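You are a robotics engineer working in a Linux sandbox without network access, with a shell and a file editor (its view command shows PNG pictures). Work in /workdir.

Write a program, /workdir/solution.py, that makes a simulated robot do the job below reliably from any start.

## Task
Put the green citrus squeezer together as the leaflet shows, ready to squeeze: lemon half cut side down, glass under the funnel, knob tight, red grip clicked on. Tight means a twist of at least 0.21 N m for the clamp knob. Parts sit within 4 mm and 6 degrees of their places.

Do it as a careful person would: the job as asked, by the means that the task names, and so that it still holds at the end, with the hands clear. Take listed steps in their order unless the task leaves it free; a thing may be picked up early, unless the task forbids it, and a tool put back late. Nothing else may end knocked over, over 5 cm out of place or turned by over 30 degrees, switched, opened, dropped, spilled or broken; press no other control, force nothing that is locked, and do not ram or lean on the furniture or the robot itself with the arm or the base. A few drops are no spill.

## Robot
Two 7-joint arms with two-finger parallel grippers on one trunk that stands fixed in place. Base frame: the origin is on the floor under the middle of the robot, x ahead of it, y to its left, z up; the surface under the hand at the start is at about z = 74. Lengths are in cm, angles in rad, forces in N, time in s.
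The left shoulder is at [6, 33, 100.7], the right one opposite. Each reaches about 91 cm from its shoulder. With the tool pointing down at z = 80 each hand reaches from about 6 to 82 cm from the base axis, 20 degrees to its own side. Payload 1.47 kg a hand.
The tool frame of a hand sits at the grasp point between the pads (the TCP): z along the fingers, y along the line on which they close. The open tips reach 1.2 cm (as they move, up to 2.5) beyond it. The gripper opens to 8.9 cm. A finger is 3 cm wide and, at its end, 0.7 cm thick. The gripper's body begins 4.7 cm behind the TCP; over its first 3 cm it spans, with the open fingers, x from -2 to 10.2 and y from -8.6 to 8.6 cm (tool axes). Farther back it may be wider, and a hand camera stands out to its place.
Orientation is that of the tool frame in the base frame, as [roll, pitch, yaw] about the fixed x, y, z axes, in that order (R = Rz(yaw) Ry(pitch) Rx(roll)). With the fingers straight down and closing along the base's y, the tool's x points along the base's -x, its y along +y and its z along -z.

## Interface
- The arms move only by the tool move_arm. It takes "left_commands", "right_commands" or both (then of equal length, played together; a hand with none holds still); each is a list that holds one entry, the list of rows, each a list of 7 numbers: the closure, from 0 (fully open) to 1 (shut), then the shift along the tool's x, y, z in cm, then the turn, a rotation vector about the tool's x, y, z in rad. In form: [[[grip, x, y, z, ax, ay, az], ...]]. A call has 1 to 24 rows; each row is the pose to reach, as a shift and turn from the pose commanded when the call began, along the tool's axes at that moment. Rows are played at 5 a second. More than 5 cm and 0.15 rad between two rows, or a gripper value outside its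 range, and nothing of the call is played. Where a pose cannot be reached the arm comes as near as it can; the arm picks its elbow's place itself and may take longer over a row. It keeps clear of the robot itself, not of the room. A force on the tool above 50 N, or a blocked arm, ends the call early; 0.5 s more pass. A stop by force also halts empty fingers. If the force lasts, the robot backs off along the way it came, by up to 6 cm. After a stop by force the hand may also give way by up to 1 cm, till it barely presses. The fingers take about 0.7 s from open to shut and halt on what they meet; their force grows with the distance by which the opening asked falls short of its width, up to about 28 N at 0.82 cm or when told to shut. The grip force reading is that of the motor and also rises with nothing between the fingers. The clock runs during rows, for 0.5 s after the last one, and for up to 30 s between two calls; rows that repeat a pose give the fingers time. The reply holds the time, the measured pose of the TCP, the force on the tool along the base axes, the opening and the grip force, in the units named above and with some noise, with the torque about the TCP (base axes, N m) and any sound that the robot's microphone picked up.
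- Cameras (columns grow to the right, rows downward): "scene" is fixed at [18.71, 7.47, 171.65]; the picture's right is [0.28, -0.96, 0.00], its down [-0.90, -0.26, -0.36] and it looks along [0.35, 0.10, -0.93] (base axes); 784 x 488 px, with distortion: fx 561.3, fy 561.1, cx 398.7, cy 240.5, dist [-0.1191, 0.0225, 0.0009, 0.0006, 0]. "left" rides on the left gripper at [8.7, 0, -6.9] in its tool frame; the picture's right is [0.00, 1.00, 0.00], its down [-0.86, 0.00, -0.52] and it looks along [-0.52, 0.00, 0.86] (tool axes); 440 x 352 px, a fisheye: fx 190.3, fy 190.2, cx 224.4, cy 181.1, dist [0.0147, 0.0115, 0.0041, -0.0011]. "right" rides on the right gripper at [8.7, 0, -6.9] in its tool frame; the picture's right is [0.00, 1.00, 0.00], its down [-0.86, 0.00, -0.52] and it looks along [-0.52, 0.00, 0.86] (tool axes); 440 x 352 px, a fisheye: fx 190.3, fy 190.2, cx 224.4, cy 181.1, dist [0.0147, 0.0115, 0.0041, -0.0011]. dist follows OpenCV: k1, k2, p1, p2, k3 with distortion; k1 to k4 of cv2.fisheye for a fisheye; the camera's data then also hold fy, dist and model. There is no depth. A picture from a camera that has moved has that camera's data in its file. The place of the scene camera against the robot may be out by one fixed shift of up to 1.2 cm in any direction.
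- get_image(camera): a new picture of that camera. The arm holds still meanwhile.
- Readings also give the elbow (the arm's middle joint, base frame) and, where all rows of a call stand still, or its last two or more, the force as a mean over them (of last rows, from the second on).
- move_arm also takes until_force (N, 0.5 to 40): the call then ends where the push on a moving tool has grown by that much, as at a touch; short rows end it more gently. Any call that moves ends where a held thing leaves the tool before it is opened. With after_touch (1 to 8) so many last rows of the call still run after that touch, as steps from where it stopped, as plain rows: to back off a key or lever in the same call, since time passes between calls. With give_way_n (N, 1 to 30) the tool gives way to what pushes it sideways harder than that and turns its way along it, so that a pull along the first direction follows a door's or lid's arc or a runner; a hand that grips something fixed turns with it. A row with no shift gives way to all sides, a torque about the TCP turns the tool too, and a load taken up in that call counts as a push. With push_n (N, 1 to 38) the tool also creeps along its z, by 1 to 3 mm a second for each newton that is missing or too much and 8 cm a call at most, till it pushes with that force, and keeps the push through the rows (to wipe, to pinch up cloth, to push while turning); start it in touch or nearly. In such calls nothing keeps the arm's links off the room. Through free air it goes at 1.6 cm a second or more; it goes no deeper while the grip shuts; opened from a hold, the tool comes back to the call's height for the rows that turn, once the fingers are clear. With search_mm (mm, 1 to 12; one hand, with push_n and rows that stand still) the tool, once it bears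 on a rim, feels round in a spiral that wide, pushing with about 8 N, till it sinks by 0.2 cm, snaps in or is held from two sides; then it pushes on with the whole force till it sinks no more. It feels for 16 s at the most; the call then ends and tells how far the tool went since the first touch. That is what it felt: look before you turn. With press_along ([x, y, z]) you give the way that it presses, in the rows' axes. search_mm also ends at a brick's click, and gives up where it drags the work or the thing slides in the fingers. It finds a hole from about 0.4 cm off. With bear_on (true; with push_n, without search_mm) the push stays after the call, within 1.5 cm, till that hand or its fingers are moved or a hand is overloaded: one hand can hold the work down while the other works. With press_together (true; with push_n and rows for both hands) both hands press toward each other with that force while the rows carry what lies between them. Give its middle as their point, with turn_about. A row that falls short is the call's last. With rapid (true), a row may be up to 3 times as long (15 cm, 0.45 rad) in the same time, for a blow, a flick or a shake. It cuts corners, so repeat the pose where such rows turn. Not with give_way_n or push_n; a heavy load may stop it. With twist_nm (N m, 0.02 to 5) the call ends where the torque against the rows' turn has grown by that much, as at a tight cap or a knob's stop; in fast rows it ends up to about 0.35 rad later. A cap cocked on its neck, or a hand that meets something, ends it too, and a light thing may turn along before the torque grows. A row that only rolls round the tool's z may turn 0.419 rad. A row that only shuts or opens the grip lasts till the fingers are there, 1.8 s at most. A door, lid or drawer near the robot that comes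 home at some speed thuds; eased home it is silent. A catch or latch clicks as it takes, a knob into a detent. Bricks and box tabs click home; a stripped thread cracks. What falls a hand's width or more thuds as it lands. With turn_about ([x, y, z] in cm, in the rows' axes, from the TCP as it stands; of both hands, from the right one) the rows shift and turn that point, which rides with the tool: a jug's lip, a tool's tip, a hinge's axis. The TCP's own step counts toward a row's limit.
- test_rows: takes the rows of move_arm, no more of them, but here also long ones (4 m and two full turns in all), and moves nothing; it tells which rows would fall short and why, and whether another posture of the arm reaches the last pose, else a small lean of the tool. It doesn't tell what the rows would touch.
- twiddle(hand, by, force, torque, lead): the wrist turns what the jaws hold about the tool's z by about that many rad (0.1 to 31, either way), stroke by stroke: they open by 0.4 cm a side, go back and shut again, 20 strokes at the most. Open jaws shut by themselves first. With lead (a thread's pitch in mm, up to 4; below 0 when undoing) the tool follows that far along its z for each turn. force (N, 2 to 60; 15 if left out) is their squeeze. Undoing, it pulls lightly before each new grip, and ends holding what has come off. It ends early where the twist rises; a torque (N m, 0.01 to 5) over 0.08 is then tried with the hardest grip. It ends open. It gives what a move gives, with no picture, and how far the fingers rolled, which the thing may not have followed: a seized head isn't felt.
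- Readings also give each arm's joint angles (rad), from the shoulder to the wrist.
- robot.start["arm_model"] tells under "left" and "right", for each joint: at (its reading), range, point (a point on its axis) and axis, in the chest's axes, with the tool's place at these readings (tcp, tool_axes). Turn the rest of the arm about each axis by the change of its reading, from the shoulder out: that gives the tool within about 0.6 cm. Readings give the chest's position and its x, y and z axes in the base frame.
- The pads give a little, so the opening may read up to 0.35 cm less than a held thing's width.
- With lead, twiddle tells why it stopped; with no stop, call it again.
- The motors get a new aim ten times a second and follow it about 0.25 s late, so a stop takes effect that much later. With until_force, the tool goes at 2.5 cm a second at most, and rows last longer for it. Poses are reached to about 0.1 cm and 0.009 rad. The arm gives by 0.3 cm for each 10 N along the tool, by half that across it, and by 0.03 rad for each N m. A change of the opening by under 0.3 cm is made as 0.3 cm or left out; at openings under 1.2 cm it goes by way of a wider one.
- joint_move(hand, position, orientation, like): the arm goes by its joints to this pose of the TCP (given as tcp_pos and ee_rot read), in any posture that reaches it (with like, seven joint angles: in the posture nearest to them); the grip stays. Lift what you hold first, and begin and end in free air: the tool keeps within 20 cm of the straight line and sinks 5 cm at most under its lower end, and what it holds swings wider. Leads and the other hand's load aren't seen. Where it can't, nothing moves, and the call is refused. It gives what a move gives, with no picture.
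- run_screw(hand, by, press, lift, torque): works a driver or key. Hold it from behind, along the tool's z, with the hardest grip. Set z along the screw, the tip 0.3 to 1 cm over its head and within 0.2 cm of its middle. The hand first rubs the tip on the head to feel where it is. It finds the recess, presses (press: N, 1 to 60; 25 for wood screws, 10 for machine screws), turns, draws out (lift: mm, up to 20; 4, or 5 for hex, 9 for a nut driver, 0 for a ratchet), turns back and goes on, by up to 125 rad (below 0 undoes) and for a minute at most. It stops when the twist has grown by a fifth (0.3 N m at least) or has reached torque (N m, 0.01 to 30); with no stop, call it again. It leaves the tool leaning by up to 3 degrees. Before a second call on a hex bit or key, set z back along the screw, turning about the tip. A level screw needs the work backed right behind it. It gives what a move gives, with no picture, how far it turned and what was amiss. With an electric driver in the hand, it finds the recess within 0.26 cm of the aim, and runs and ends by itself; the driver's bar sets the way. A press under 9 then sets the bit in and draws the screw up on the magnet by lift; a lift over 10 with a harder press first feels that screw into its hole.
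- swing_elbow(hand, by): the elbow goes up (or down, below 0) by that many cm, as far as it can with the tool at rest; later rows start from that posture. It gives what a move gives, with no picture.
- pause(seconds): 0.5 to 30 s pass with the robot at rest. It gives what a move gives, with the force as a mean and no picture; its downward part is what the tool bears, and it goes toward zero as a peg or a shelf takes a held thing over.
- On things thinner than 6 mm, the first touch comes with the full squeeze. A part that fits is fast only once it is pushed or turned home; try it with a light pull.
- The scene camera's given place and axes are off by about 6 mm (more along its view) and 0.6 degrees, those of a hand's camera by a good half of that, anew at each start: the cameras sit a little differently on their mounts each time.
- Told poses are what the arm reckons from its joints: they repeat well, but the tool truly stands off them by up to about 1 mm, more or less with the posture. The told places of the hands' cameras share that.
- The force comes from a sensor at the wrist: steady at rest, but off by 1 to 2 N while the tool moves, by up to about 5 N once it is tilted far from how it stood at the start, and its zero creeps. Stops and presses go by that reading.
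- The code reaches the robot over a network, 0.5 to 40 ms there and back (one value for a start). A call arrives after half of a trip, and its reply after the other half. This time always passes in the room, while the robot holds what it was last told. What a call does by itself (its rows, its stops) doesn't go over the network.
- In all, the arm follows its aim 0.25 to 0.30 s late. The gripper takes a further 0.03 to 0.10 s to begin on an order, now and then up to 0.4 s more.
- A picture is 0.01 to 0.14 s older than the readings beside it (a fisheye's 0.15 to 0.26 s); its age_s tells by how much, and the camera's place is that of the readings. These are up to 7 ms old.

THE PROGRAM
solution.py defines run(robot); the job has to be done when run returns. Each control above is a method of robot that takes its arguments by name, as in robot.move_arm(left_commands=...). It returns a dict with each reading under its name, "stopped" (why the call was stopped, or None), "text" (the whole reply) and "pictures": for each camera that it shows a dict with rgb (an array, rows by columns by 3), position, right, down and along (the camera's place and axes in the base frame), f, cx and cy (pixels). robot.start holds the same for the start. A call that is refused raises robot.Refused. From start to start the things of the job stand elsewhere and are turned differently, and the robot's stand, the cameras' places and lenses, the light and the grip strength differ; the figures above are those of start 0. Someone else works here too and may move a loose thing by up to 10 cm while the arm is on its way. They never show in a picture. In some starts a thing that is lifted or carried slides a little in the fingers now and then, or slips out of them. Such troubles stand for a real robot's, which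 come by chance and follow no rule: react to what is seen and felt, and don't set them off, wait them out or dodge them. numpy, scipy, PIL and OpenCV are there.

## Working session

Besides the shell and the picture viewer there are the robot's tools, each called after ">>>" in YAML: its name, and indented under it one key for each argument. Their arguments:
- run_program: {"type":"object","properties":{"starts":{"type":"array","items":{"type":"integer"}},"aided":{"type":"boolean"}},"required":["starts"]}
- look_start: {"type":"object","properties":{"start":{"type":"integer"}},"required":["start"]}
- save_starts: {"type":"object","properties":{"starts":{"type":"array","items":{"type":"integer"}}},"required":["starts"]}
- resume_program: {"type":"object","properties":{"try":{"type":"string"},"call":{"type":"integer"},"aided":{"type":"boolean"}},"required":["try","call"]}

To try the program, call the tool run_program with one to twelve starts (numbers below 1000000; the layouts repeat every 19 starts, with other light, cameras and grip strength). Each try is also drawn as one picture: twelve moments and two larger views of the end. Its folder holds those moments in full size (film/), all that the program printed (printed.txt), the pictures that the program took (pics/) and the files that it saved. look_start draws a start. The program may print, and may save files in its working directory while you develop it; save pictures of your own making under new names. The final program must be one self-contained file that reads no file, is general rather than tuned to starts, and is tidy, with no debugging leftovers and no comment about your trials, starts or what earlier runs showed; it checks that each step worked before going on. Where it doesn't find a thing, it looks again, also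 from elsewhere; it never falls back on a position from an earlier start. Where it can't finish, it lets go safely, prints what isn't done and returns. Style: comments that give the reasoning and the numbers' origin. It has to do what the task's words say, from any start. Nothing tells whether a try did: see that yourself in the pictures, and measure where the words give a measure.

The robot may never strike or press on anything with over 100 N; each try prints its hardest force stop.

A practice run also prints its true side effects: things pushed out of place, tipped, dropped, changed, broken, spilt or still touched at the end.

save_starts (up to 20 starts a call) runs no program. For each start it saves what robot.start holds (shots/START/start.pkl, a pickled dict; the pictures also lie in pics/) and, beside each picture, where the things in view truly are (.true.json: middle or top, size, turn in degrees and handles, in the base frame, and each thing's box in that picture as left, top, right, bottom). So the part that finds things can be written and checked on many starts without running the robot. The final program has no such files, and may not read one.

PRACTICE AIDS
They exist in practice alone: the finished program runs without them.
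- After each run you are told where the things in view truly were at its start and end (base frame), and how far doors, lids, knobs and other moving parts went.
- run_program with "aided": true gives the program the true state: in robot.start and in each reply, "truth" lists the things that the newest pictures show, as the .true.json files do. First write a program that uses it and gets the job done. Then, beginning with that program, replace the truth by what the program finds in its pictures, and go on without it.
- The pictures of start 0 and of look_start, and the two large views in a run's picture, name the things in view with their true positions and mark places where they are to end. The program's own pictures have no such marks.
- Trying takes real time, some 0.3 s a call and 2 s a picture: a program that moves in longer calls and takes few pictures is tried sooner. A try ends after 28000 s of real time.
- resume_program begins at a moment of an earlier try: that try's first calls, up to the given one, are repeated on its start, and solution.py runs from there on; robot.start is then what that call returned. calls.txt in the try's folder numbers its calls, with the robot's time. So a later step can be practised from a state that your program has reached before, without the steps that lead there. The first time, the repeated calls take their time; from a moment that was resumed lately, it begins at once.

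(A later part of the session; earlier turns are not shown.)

```bash
cd /workdir && wc -l src/*.py && cat solution.py && cat dev/drv.py && cat dev/mk.sh
```

```text
    85 src/10_geom.py
   184 src/20_shape.py
   217 src/30_parts.py
   255 src/40_vision.py
   329 src/45_top.py
   210 src/50_arm.py
   147 src/55_grasps.py
    97 src/60_body.py
   113 src/80_mover.py
   245 src/85_watcher.py
   541 src/90_job.py
  2423 total
import os
os.environ['OMP_NUM_THREADS']=os.environ['OPENBLAS_NUM_THREADS']='1'
import sys; sys.path.insert(0,'/workdir/dev')
from drv import *
def run(robot): go(robot)
from rec import *
import traceback,os
Picture.taken=0
def fmt(x):
    if isinstance(x,np.ndarray) and x.shape==(4,4): return '['+' '.join('%.2f'%v for v in x[:3,3])+' | '+' '.join('%.1f'%v for v in np.degrees(rotvec(x[:3,:3])))+']'
    if isinstance(x,np.ndarray) and x.ndim: return '['+' '.join('%.2f'%v for v in x.ravel())+']'
    if isinstance(x,(float,np.floating,np.ndarray)): return '%.2f'%x
    return str(x)
class Dev(Job):
    tag=''
    def note(s,*w):
        with open('notes.txt','a') as f: print(f'{s.robot.n:4d} p{Picture.taken:<3d} {s.reply["clock"]:6.0f}',*map(fmt,w),file=f)
        if w[0] in('TROUBLE','SLID'): print(s.robot.n,s.tag,*[fmt(x)[:60] for x in w[1:]])
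    def do(s,c,**a):
        r=super().do(c,**a)
        ex={k:v for k,v in r.items() if not k.startswith(('left_','right_','chest')) and k not in('text','pictures','truth','clock','arm_model') and v and 'joints allow' not in k}
        if ex: s.note('     >>',c,str(ex)[:260])
        return r
    def snap(s,n):
        p=super().snap(n); p.number=Picture.taken=Picture.taken+1; e=entry(s,p,s.tag); e['fix']={h:s.cameras[h].fix for h in HANDS}; e['n']=p.number; e['call']=s.robot.n
        with open('pics.pkl','ab') as f: pickle.dump(e,f)
        return p
    def true(s,th):
        at=th.pose if th.carrier is None else s.tool(th.carrier)@th.pose
        m=apply(at,th.shape.ball[0]); c=[t for t in s.robot.truth or [] if NAMES.get(t['name'])==th.kind]
        if c:
            t=min(c,key=lambda t:np.linalg.norm(np.array(t['centre'])-m)); return f"true-mine {fmt(np.array(t['centre'])-m)} yaw {t['yaw']} tilt {t['tilt']}"
        return ''
    def check_hold(s,part,p):
        try: super().check_hold(part,p)
        finally: s.note('      ',s.true(part))
    def check_part(s,part,p):
        try: super().check_part(part,p)
        finally: s.note('      ',s.true(part))
    def check_seated(s,part,p):
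        try: return super().check_seated(part,p)
        finally: s.note('      ',s.true(part),'| stand',s.true(s.stand))
    def reach_for(s,part,ways):
        h,g,t=super().reach_for(part,ways); T=s.tool(h); s.note('reach',part.kind,h,GRASPS[part.kind].index(g),len(ways),T[:3,3],'tilt',np.degrees(np.arccos(-T[2,2]))); return h,g,t
    def save(s,k):
        r=s.robot; s.robot=None; rep=s.reply; s.reply={a:b for a,b in rep.items() if a!='pictures'}; s.n=r.n; s.taken=Picture.taken
        sh=[(t,t.shape) for t in s.things if t.kind in SHAPES]
        for t,_ in sh: t.shape=None
        pickle.dump(s,open(f'state_{k}.pkl','wb')); s.robot=r; s.reply=rep
        for t,x in sh: t.shape=x
        s.note('== state',k,'call',r.n,'cpu',round(time.process_time()))
def resume(robot,state):
    j=pickle.load(open(state,'rb')); j.robot=Counter(robot,j.n); j.reply=robot.start; Picture.taken=j.taken; j.grasp=None; j.__dict__.setdefault('reseated',[]); j.__dict__.setdefault('tight',False); j.__dict__.setdefault('vain_searches',0)
    for t in j.things: t.shape=t.shape or SHAPES[t.kind]
    return j
def go(robot,state=None,upto=12):
    j=resume(robot,state) if state else Dev(Counter(robot))
    pickle.dump({k:v for k,v in robot.start.items() if k!='pictures'},open('start.pkl','wb'))
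    try:
        if not state:
            j.tag='survey'; j.survey(); j.note('found',*[t.kind for t in j.things]); j.save(0)
        for k in range(len(j.fitted),upto):
            j.tag=f'{k}{STEPS[k][0]}'; j.advance(); j.save(k+1)
        j.withdraw()
        print('DONE' if not j.undone() else j.undone()[:2],j.reply['clock'],'cpu',round(time.process_time()))
    except Stuck as e: print('STUCK',j.tag,j.robot.n,e); j.withdraw()
    except Exception: print('CRASH',j.tag,j.robot.n,traceback.format_exc()[-700:])
def pics(run):
    d=f'/workdir/runs/{run}/'
    class R: start=pickle.load(open(d+'start.pkl','rb'))
    b=Mover(R); P={}
    with open(d+'pics.pkl','rb') as f:
        while True:
            try: e=pickle.load(f)
            except EOFError: break
            b.reply=e['read']; cam=Camera(e['cam']); cam.fix=e['fix'].get(e['cam'],np.eye(4))
            p=Picture(e['pic'],cam,{h:b.tool(h) for h in HANDS},{h:b.gap(h) for h in HANDS},{h:b.whole_arm(h) for h in HANDS})
            p.tag=e['tag']; p.truth=e['truth']; p.read=e['read']; p.things=[Thing(*t) for t in e['things']]; p.loads=[t for t in p.things if t.carrier]; p.call=e['call']; P[e['n']]=p
    return b,P
#!/bin/bash
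cd /workdir; cat src/*.py > dev/lib.py
```

```bash
cd /workdir && cat src/90_job.py
```

```text
# ---------------------------------------------------------------- the job

PITCH = 0.125  # of the stud's thread
ENOUGH, TIGHT = 0.27, 0.33  # N m: the task's 0.21 plus the thread's own friction, and that plus the sensor's noise
KNOB_OPENING = 4.3  # half a cm clear of its corners
CUPS = ("dish", "glass", "funnel", "strainer", "lemon")  # these sit loosely, and can be taken out again
PRESSES = pinches(0, GRIP_LENGTH, (0, 40, 55, 70))  # shut fingers on the top of the red grip


class Slipped(Moved):
    """A part has left the fingers."""


class Job(Watcher):
    def __init__(self, robot):
        super().__init__(robot)
        self.grasp = self.first_seen = None  # how the carried part is held, and how its hand's camera saw that
        self.wary = self.strained = 0  # how many more small steps the knob gets, and how many it has resisted
        self.tight = False
        self.reseated = []

    # ---- taking a part

    def seat_costs(self, step, hand, holds, gap):
        room = self.room(hand, step.part, parked=True)
        stops = [step.stops(turn, hold) for hold in holds for turn in step.turns]
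        return ease(self.arms[hand], self.rest[hand], stops, room, gap + 1).reshape(len(holds), -1)

    def ways_to_take(self, part, at, costs=None):
        """The hands, grasps and turns that take the part at this pose, the easiest first; costs are those at its seat."""
        ways, turns = [], pick_turns(part.kind, at)
        for hand in HANDS:
            room = self.room(hand, part, parked=True)
            for grasp, cost in zip(GRASPS[part.kind], costs[hand] if costs else repeat(0)):
                if np.isfinite(cost):
                    stops = [pick_stops(at @ turn @ grasp.at) for turn, _ in turns]
                    total = ease(self.arms[hand], self.rest[hand], stops, room, grasp.opening)
                    total += cost + grasp.cost + np.array([wider for _, wider in turns])
                    ways += [(total[i], hand, grasp, *turns[i]) for i in np.argsort(total)[:2] if np.isfinite(total[i])]
        return [way[1:] for way in sorted(ways, key=lambda way: way[0])]

    def seatable(self, step):
        grasps = GRASPS[step.part.kind]
        return {hand: self.seat_costs(step, hand, [g.at for g in grasps], grasps[0].width).min(1) for hand in HANDS}

    def fetch(self, step, skip=0):
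        """Take the part so that it can go onto its seat; where no grasp does for both, stand it elsewhere first."""
        part, costs = step.part, self.seatable(step)
        try:
            self.pick(part, self.ways_to_take(part, part.pose, costs), skip)
        except NoWay:
            self.pick(part, self.ways_to_take(part, part.pose), skip)
            self.set_down(part, costs)
            self.pick(part, self.ways_to_take(part, part.pose, costs))

    def reach_for(self, part, ways):
        """Bring a hand over the part by the first of the ways that has a path."""
        for hand, grasp, turn, wider in ways[:8]:
            goal = part.pose @ turn @ grasp.at
            self.park(other(hand))
            try:
                self.travel(hand, [backed(goal, HOVER)], lambda hover: straight(hover, goal), grasp.opening + wider)
                return hand, grasp, turn
            except NoWay:
                continue
        raise NoWay(f"no hand gets at the {part.kind}")

    def check_part(self, part, picture):
        """Measure the part once more from just above it: someone may have moved it meanwhile."""
        kept = part.pose
        if part.kind == "rod":
            view = TopView(picture)
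            poses = [spun("rod", kept, a) for a in np.arange(-4, 5) * 0.025]
            score, part.pose = max((likeness("rod", at, [view], 1) for at in poses), key=lambda r: r[0])
        else:
            score = measure(on_table(part, 0.3, 0.05), [picture], self.things)
        self.note("hover", part.kind, score, (inv(kept) @ part.pose))
        if score < 0.35:
            part.pose = kept
            raise Moved([part])
        if part.kind == "grip" and face_grip(part, [picture], self.things):
            raise Stuck("the grip lies the other way round")

    def pick(self, part, ways, skip=0):
        """Take the part off its rest; after a failure the best ways are skipped, so that it isn't just repeated."""
        hand, grasp, turn = self.reach_for(part, ways[skip:] + ways[:skip])
        picture, hover = self.snap(hand), self.tool(hand)
        self.check_part(part, picture)
        self.check_loose(picture, part)
        goal = part.pose @ turn @ grasp.at
        self.line(hand, backed(goal, HOVER - 1))
        if self.feel(hand, goal[:3, 3] - self.tool(hand)[:3, 3], force=6) > 0.4:
            self.line(hand, hover, 1.2)
            raise Moved([part])
        self.line(hand, goal)
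        if not self.close_on(hand, part, grasp):
            gap = self.gap(hand)
            self.jaws(hand, grasp.opening)
            self.line(hand, hover, 1.2)
            self.wrong_width(part, gap)
        # The jaws have centred the part between them; across that it stayed where it was measured.
        lift = 6 if part.middle[2] > TABLE + 8 else 4  # the funnel's spout has to clear the bracket
        held = inv(self.tool(hand)) @ part.pose @ turn
        part.pose, part.carrier, self.grasp = shifted(held, -(held @ grasp.at)[1, 3] * EY), hand, grasp
        self.stand_still(hand)
        self.first_seen = self.seen_in_hand(part, part.pose, self.snap(hand), (0.1, 0.05, 0.1, 0.01, 0.02, 0.01))
        self.carry(hand, lift * EZ)
        self.check_hold(part, self.snap(hand))

    def close_on(self, hand, part, grasp):
        """Shut the jaws on the part; returns whether they then hold something of its width."""
        if part.kind == "lemon":
            # It is soft, so it is met slowly and gets about 6 N: the jaws press with 24 N for each cm.
            for opening in (grasp.width + 0.45, grasp.width + 0.1, grasp.width - 0.26):
                self.jaws(hand, opening)
            self.stand_still(hand)
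        else:
            self.jaws(hand, 0)
        self.note("closed", part.kind, self.gap(hand), self.reading(hand, "gripper_force"))
        tolerance = 0.17 if part.kind == "dish" else 0.3  # the strainer is 0.3 cm wider
        return abs(self.gap(hand) - grasp.width) < tolerance and self.reading(hand, "gripper_force") > 2

    def wrong_width(self, part, gap):
        """The jaws tell what pictures may confuse: the rod's two ends, and dish from strainer."""
        twin = next((t for t in self.things if t.kind == "strainer" and t not in self.fitted), None)
        if part.kind == "rod" and 1.3 < gap < 1.9:
            part.pose = spun("rod", part.pose, np.pi)
        elif part.kind == "dish" and twin and abs(gap - GRASPS["strainer"][0].width) < 0.12:
            part.pose, twin.pose = twin.pose, part.pose
        else:
            raise Moved([part])
        raise Stuck(f"the {part.kind} isn't as it looked")

    # ---- holding it

    def seen_in_hand(self, part, near, picture, doubt):
        """The part as the hand's own camera sees it; the doubt's z is down the pads and its y is their axis."""
        ghost, up = Thing(part.kind, near, part.carrier), picture.tools[part.carrier][2]
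        pivot = pose((0, 0, 1.5), EY * np.arctan2(-up[0], -up[2]))
        measure(Unknown(ghost, doubt, pivot), [picture], [t for t in self.things if t is not part])
        return ghost

    def check_hold(self, part, picture):
        """Follow a part that has slid or swung between the pads.

        One camera misjudges a part a little, but always alike, so only the change since it was taken counts;
        and only where the old outline has lost its edges, as a slide of 2 mm makes it.
        """
        seen = self.seen_in_hand(part, self.first_seen.pose, picture, (0.03, 0.01, 0.35, 0.003, 0.06, 0.003))
        others = [t for t in self.things if t is not part]
        before, now = (np.prod(support(ghost, [picture], others)) for ghost in (self.first_seen, seen))
        self.note("hold", before, now, seen.pose @ inv(self.first_seen.pose), seen.middle - self.first_seen.middle)
        if before < 0.6 * now:
            self.note("SLID")
            part.pose, self.first_seen = seen.pose @ inv(self.first_seen.pose) @ part.pose, seen

    def play(self, hand, poses, opening=None, **options):
        """Every move also checks that the hand still has its part."""
        stopped, part = super().play(hand, poses, opening, **options), self.load(hand)
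        if part and (self.gap(hand) < self.grasp.width - 0.55 or self.reading(hand, "gripper_force") < 0.5):
            self.let_go(hand)
            raise Slipped([part])
        return stopped

    def carry(self, hand, way):
        self.line(hand, shifted(self.tool(hand), way), 1.2, rest=2)

    def let_go(self, hand):
        part = self.load(hand)
        part.pose, part.carrier = self.tool(hand) @ part.pose, None
        self.jaws(hand, self.grasp.width + 1.2)

    def back_off(self, hand):
        self.line(hand, backed(self.tool(hand), 5), 1.2, rest=2)

    def free_places(self, part):
        """Places on the table with room for the part and the fingers, those in easy reach and close by first."""
        radius, here = part.shape.ball[1], self.tool(part.carrier)[:3, 3]
        points = GRID[::8, ::8][grown(self.top, -radius - 1)[::8, ::8]]
        skin = np.vstack([apply(t.pose, t.shape.skin)[:, :2] for t in self.things if t is not part])
        clear = np.minimum(cKDTree(skin).query(points[:, :2])[0] - radius, 7)
        cost = 0.1 * np.linalg.norm(points - here, axis=1) + 0.2 * np.abs(points[:, 0] - 52) - clear
        places = []
        for i in np.argsort(cost):
            if clear[i] > 2 and len(places) < 8 and all(np.linalg.norm(points[i] - p) > 5 for p in places):
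                places.append(points[i])
        return places

    def set_down(self, part, costs=None):
        """Stand the carried part on the table: where it is easy to take for its seat, if the costs of that are given."""
        hand = part.carrier
        hold, room = inv(part.pose), self.room(hand, parked=True)
        poses = [resting(part.kind, 0, 0, k * np.pi / 6) for k in range(12)]
        poses = [shifted(at, (place - apply(at, part.shape.ball[0])) * (1, 1, 0)) for place in self.free_places(part) for at in poses]
        cost = ease(self.arms[hand], self.rest[hand], [pick_stops(shifted(at @ hold, 0.3 * EZ)) for at in poses], room,
                    self.grasp.opening) + 0.02 * np.arange(len(poses))
        poses = [poses[i] for i in np.argsort(cost)[:30] if np.isfinite(cost[i])]
        good = list(islice((at for at in poses if costs and self.ways_to_take(part, at, costs)), 3))
        self.travel(hand, [shifted(at @ hold, 3 * EZ) for at in good or poses[:3]])
        self.feel(hand, -4.5 * EZ, 1.7)
        self.let_go(hand)
        self.back_off(hand)
        flat = part.pose @ inv(LYING.get(part.kind, np.eye(4)))
        part.pose = resting(part.kind, *flat[:2, 3], yaw_of(flat))

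    # ---- fitting it

    def insert(self, step):
        """Carry the part over its seat, look at both, and feel it down; returns how it is turned on the seat."""
        part, hand = step.part, step.part.carrier
        cost = self.seat_costs(step, hand, [inv(part.pose)], self.grasp.width)[0]
        turns = [step.turns[i] for i in np.argsort(cost)[:3] if np.isfinite(cost[i])]
        goals = [step.tool_at(step.lead + 1.5, turn, inv(part.pose)) for turn in turns]
        down = (step.short + 0.3 - step.lead - 1.5) * step.seat[:3, 2]
        goal = self.travel(hand, goals, lambda over: straight(over, shifted(over, down)))
        turn = next(turn for turn, over in zip(turns, goals) if over is goal)
        picture = self.snap(hand)
        self.check_hold(part, picture)
        self.check_stand(picture)
        self.settle(hand, step.tool_at(step.lead + 0.6, turn, inv(part.pose)))
        if not (self.ease_in if part.kind == "strainer" else self.lower)(step, hand):
            self.carry(hand, (step.lead + 1.5 - self.height(step)) * step.seat[:3, 2])
            raise Stuck(f"the {part.kind} doesn't go home")
        return turn

    def height(self, step):
        """How far the carried part is above its seat."""
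        return (inv(step.seat) @ self.tool(step.part.carrier) @ step.part.pose)[2, 3]

    def lower(self, step, hand):
        """Feel the part down to its seat; where it bears on a rim before that, feel round for the hole."""
        axis, past = step.seat[:3, 2], 0.0 if step.part.kind == "lemon" else 0.45
        for attempt in range(3):
            if attempt:
                self.jolted = True
                along = -self.tool(hand)[:3, :3].T @ axis
                self.play(hand, [self.tool(hand)], push_n=6, search_mm=4, press_along=along.tolist())
                self.note("searched", inv(step.seat) @ self.tool(hand) @ step.part.pose, self.reply["text"][:0])
            if self.height(step) > step.short + 0.3:
                self.feel(hand, (step.short - past - self.height(step)) * axis, past + 0.3)
            self.note("lowered", self.height(step), self.reading(hand, "contact_force"))
            if self.height(step) < step.short + 0.35:
                return True
        return False

    def torque(self, hand, about):
        """The torque on the tool about a point, in N m."""
        lever = (self.tool(hand)[:3, 3] - about) / 100
        return self.reading(hand, "moment") + np.cross(lever, self.reading(hand, "contact_force"))

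    def ease_in(self, step, hand):
        """The strainer has 1 mm of play, and swings between the pads when one side bears on the funnel's rim.

        So it goes down by about 1 mm at a time, and where it bears, the torque tells which way to shift it.
        """
        self.stand_still(hand)
        foot, axis = step.seat[:3, 3] + step.lead * EZ, step.seat[:3, 2]
        idle, unloaded = self.torque(hand, foot), self.reading(hand, "contact_force")[2]
        way = (step.lead - self.height(step)) * axis
        for _ in range(24):
            self.line(hand, shifted(self.tool(hand), way), rest=2)
            bears = self.reading(hand, "contact_force")[2] - unloaded > 1.0
            self.note("eased", inv(step.seat) @ self.tool(hand) @ step.part.pose, self.reading(hand, "contact_force")[2] - unloaded, self.torque(hand, foot) - idle)
            if self.height(step) < (0.25 if bears else 0.05):
                return True
            way = 0.05 * axis - 0.1 * unit(np.cross(EZ, self.torque(hand, foot) - idle)) if bears else -0.13 * axis
        return False

    # ---- the knob

    def twist(self, hand):
        """The torque against tightening, about the stud."""
        return self.torque(hand, self.stand.pose[:3, 3])[2]

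    def arc(self, hand, middle, angle):
        """Poses that take the tool round the upright through middle; above 0 is clockwise, down the thread."""
        count, tool = max(1, int(np.ceil(abs(angle) / 0.135))), self.tool(hand)
        return [shifted(turned_about(tool, middle, -EZ * a), -EZ * PITCH * max(a, 0) / (2 * np.pi))
                for a in np.arange(1, count + 1) * angle / count]

    def free_arc(self, hand, knob, middle, direction):
        """How far the tool can go round that way before a joint ends or the hand meets the head."""
        arc = self.arc(hand, middle, direction * 4.05)
        arm, room, Q, free = self.arms[hand], self.room(hand, knob), self.joints(hand)[None], 0.0
        for at in arc:
            Q, error = arm.track(Q, at[None], 4)
            if error[0] > 0.08 or arm.room(Q)[0] < 0.1 or room.clearance(*arm.balls(Q, KNOB_OPENING))[0] < 0.05:
                break
            free += 4.05 / len(arc)
        return free

    def stroke(self, hand, knob):
        """Take the knob and turn it as far as the wrist goes; returns the angle, and whether the knob seems tight.

        The hand bears down with 3 to 6 N, which starts the thread and keeps the stand from rocking and turning along.
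        The stop by twist overshoots and turns back, so it only serves to tell that the knob has come down: from there
        it goes by 0.08 rad (0.07 N m) at a time, and the twist is read at rest.
        """
        idle, unloaded, middle = self.twist(hand), self.reading(hand, "contact_force")[2], knob.pose[:3, 3]
        self.jaws(hand, 0)
        start, room, turned = self.tool(hand), self.free_arc(hand, knob, middle, 1), 0.0
        for _ in range(80):
            if room - turned < 0.1:
                break
            light = self.reading(hand, "contact_force")[2] - unloaded < 4 and self.tool(hand)[2, 3] > start[2, 3] - 0.2
            rows = [shifted(at, -0.1 * light * EZ) for at in self.arc(hand, middle, 0.08 if self.wary else room - turned)]
            if self.wary:
                self.play(hand, rows)
            elif self.play(hand, rows, twist_nm=0.12):
                self.wary = 8
            self.stand_still(hand)
            turned, twist = wrap(-yaw_of(self.tool(hand) @ inv(start)) - room / 2) + room / 2, self.twist(hand) - idle
            self.wary, self.strained = 8 if twist > 0.1 else max(self.wary - 1, 0), self.strained + (twist > ENOUGH)
            self.note("   twist", turned, twist, self.gap(hand), self.wary, self.reading(hand, "contact_force"))
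            if twist > TIGHT or (twist > ENOUGH and self.strained > 4):
                return turned, True
        return turned, False

    def swing_back(self, hand, knob):
        """Take the open jaws back by whole flats, and centre them on the knob as the views from both ends show it.

        The stand creeps by a mm or so with each stroke; a hand that kept its old circle would rock it ever more.
        """
        pictures = [self.snap(hand)]
        back = np.floor(self.free_arc(hand, knob, knob.pose[:3, 3], -1) / (np.pi / 4)) * np.pi / 4
        if back:
            rows = self.arc(hand, knob.pose[:3, 3], -back)
            self.play(hand, rows + rows[-1:] * 2)
            pictures.append(self.snap(hand))
        seen = Thing("knob", yawed(yaw_of(self.tool(hand) @ inv(self.grasp.at)), knob.pose[:3, 3]))
        doubt = Unknown(seen, (0.15, 0.15, 0.07, 0, 0, 0.08))
        score = measure(doubt, pictures, [t for t in self.things if t is not knob])
        self.note("knob", back, score, doubt.x[[0, 1, 2, 5]], seen.pose[2, 3] - TABLE - SHOULDER, self.reading(hand, "contact_force"), self.true(seen))
        if score < 0.3:
            raise Moved([self.stand])
        self.move_stand(shifted(self.stand.pose, doubt.x[:3] * (1, 1, 0)))
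        knob.pose, self.jolted = seen.pose, True
        self.line(hand, knob.pose @ self.grasp.at, rest=2)

    def screw(self, hand, knob):
        """Turn the knob down in strokes; the stud has about six turns of thread, so ten are too many."""
        self.wary = self.strained = turned = 0
        self.stand_still(hand)
        while turned < 63 and not self.tight:
            self.swing_back(hand, knob)
            angle, tight = self.stroke(hand, knob)
            twist, turned = self.twist(hand), turned + max(angle, 0.5)
            self.jaws(hand, KNOB_OPENING)
            self.stand_still(hand)
            knob.pose[2, 3] = max(knob.pose[2, 3] - PITCH * angle / (2 * np.pi), self.stand.pose[2, 3] + SHOULDER - 0.05)
            self.note("   opened", turned, twist - self.twist(hand))
            # It is the knob that resists if the twist goes with the grip, and it is tight only when it is down.
            self.tight = tight and twist - self.twist(hand) > ENOUGH - 0.03 and knob.pose[2, 3] < TABLE + SHOULDER + 0.35

    def tighten(self, attempt):
        """The first attempt finds the fingers still round the knob."""
        knob = self.fitted[-1]
        hand = min(HANDS, key=lambda h: np.linalg.norm(self.tool(h)[:3, 3] - knob.middle))
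        if attempt:
            self.search_stand()
            hand, self.grasp, turn = self.reach_for(knob, self.ways_to_take(knob, knob.pose))
            self.feel(hand, (knob.pose @ turn @ self.grasp.at)[:3, 3] - self.tool(hand)[:3, 3])
        try:
            self.screw(hand, knob)
        finally:
            self.jaws(hand, KNOB_OPENING)
            self.back_off(hand)
        if not self.tight:
            raise Stuck("the knob doesn't get tight")

    # ---- the red grip

    def click(self, grip):
        """Press the red grip home with the shut fingers, 2 mm (under 7 N) at a time, until it is heard to snap."""
        axis = grip.pose[:3, 2]
        for hand in sorted(HANDS, key=lambda h: np.linalg.norm(self.tool(h)[:3, 3] - grip.middle)):
            poses = [shifted(grip.pose @ turn @ press.at, 2 * axis) for press in PRESSES for turn in ROUND]
            cost = ease(self.arms[hand], self.rest[hand], [[at, shifted(at, -2.5 * axis)] for at in poses],
                        self.room(hand, grip, parked=True), 0)
            cost += 0.5 * np.array([np.linalg.norm(rotvec((inv(self.tool(hand)) @ at)[:3, :3])) for at in poses])
            goals = [poses[i] for i in np.argsort(cost)[:4] if np.isfinite(cost[i])]
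            if goals:
                break
        self.park(other(hand))
        self.travel(hand, goals, opening=0)
        idle = self.reading(hand, "contact_force")
        self.feel(hand, -3.5 * axis, force=3)
        for _ in range(30):
            push = (self.reading(hand, "contact_force") - idle) @ axis
            self.note("press", push, inv(grip.pose) @ self.tool(hand), self.sounds)
            if self.clicked or push > 42:
                break
            self.line(hand, shifted(self.tool(hand), -0.2 * axis), rest=1)
        self.line(hand, shifted(self.tool(hand), 3 * axis), 1)
        if not self.clicked:
            raise Stuck("the grip hasn't clicked")

    @property
    def clicked(self):
        return any("snap" in sound or "click" in sound for sound in self.sounds)

    # ---- checking it

    def seen_on_seat(self, part, pictures):
        """The fitted part as the pictures have it, their support for that, and its shift and lean from its place."""
        seen, sunk = Thing(part.kind, part.pose), part.kind in ("funnel", "strainer")
        lean = 0.07 if sunk else 0.01  # only these two can jam askew
        doubt = Unknown(seen, (0.25, 0.25, 0.12, lean, lean, 0.04))
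        score = measure(doubt, pictures, [t for t in self.things if t is not part])
        shift, lean = np.linalg.norm(doubt.x[:3]), angle_between(seen.pose[:3, 2], EZ) * sunk
        self.note("seated", len(pictures), score, doubt.x[:3], np.degrees(lean))
        return seen, score, shift, lean

    def check_seated(self, part, pictures):
        """Look at the part on its seat: in the pictures at hand, and from two sides more where they leave a doubt."""
        _, score, shift, lean = self.seen_on_seat(part, pictures)
        if score > 0.42 and shift < 0.3 and lean < 0.075 and part.kind not in ("strainer", "lemon"):
            return
        seen, score, shift, lean = self.seen_on_seat(part, pictures + self.inspect(part))
        if score < 0.28:
            self.fitted.remove(part)
            if self.search([part]) or not pictures:
                raise Stuck(f"the {part.kind} has fallen off")
            self.fitted.append(part)  # it is nowhere else, and the hand felt it go home
            self.things.append(part)
        elif part.kind in CUPS and (shift > 0.36 or lean > 0.09) and self.reseated.count(part) < 2:
            # The limits are 4 mm and 6 degrees; the bracket itself droops by 2.
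            self.fitted.remove(part)
            self.reseated.append(part)
            part.pose = seen.pose
            raise Stuck(f"the {part.kind} sits askew")

    def measure_host(self, host):
        """Funnel, head and rod have play in their seats: measure them as they have come to sit."""
        sigma = dict(funnel=(0.15, 0.15, 0.1, 0.025, 0.025, 0), head=(0.1, 0.1, 0.05, 0.01, 0.01, 0.06),
                     rod=(0.1, 0.1, 0.1, 0.04, 0.04, 0.3))[host.kind]
        seen, pictures = Thing(host.kind, host.pose), self.inspect(host)
        score = measure(Unknown(seen, sigma, host.pose.copy()), pictures, [t for t in self.things if t is not host])
        self.note("host", host.kind, len(pictures), score, inv(host.pose) @ seen.pose)
        if pictures and score < 0.3:
            self.search_stand()
        elif pictures:
            host.pose = seen.pose

    # ---- step by step

    def next_step(self):
        """The leaflet's next step, with the part of its kind that is in hand or else nearest to the stand."""
        kind, host, place = STEPS[len(self.fitted)]
        if not any(t.kind == kind for t in self.loose) and not self.search([Thing(kind, self.stand.pose)]):
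            raise Stuck(f"the {kind} is nowhere to be seen")
        part = min((t for t in self.loose if t.kind == kind),
                   key=lambda t: (t.carrier is None, np.linalg.norm(t.middle - self.stand.middle)))
        return Step(part, next(t for t in [self.stand] + self.fitted if t.kind == host), place)

    def mount(self, step, attempt):
        part = step.part
        if self.jolted:
            self.search_stand()
        if part.carrier is None:
            if step.host is not self.stand:
                self.measure_host(step.host)
            self.fetch(step, attempt // 2)
        hand, self.sounds = part.carrier, []
        turn = self.insert(step)
        self.let_go(hand)
        self.fitted.append(part)
        if part.kind != "knob":
            part.pose = step.seat @ turn
            self.back_off(hand)
            self.check_seated(part, [self.snap(hand)])

    def recover(self, trouble):
        """Make the state known again before a step is tried anew."""
        if isinstance(trouble, Slipped):
            step = self.next_step()
            if np.linalg.norm((step.part.pose - step.seat)[:2, 3]) < 2 and step.part.kind != "knob":
                step.part.pose = step.seat  # it may well have fallen into place
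                self.fitted.append(step.part)
                return self.check_seated(step.part, [])
        if isinstance(trouble, Moved):
            self.search(trouble.things)
        elif not isinstance(trouble, Nudged):
            for part in [t for t in self.loose if t.carrier]:
                self.set_down(part, self.seatable(self.next_step()))

    def insist(self, action, attempts=8):
        """Try an action, given the attempt's number, until it works."""
        trouble = None
        for attempt in range(attempts):
            try:
                if trouble:
                    self.recover(trouble)
                return action(attempt)
            except Stuck as error:
                trouble = error
                self.note("TROUBLE", str(error), self.reply["stopped"], self.sounds)
        raise trouble

    def advance(self):
        done = len(self.fitted)
        self.insist(lambda attempt: len(self.fitted) > done or self.mount(self.next_step(), attempt))
        if self.fitted[-1].kind == "knob":
            self.insist(self.tighten, 3)
        elif self.fitted[-1].kind == "grip":
            self.insist(lambda _: self.clicked or self.click(self.fitted[-1]), 3)

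    def assemble(self):
        self.survey()
        while len(self.fitted) < len(STEPS):
            self.advance()

    def withdraw(self):
        """Put down what a hand still holds, and take both hands away."""
        for hand in sorted(HANDS, key=lambda h: self.tool(h)[2, 3]):
            try:
                if self.load(hand):
                    self.set_down(self.load(hand))
                self.park(hand)
            except Stuck:
                if self.load(hand):
                    self.feel(hand, (TABLE - self.tool(hand)[2, 3]) * EZ)
                    self.let_go(hand)
                self.rise()

    def undone(self):
        left = [f"{kind} not fitted" for kind, _, _ in STEPS[len(self.fitted):]]
        return left + ["knob not tight"] * (not self.tight) + ["grip not clicked on"] * (len(left) > 0 or not self.clicked)


def run(robot):
    job = Job(robot)
    try:
        job.assemble()
    except Stuck as trouble:
        print(f"Stopped: {trouble}.")
    finally:
        job.withdraw()
    print("Not done: " + ", ".join(job.undone()) if job.undone() else "The squeezer is ready.")
```

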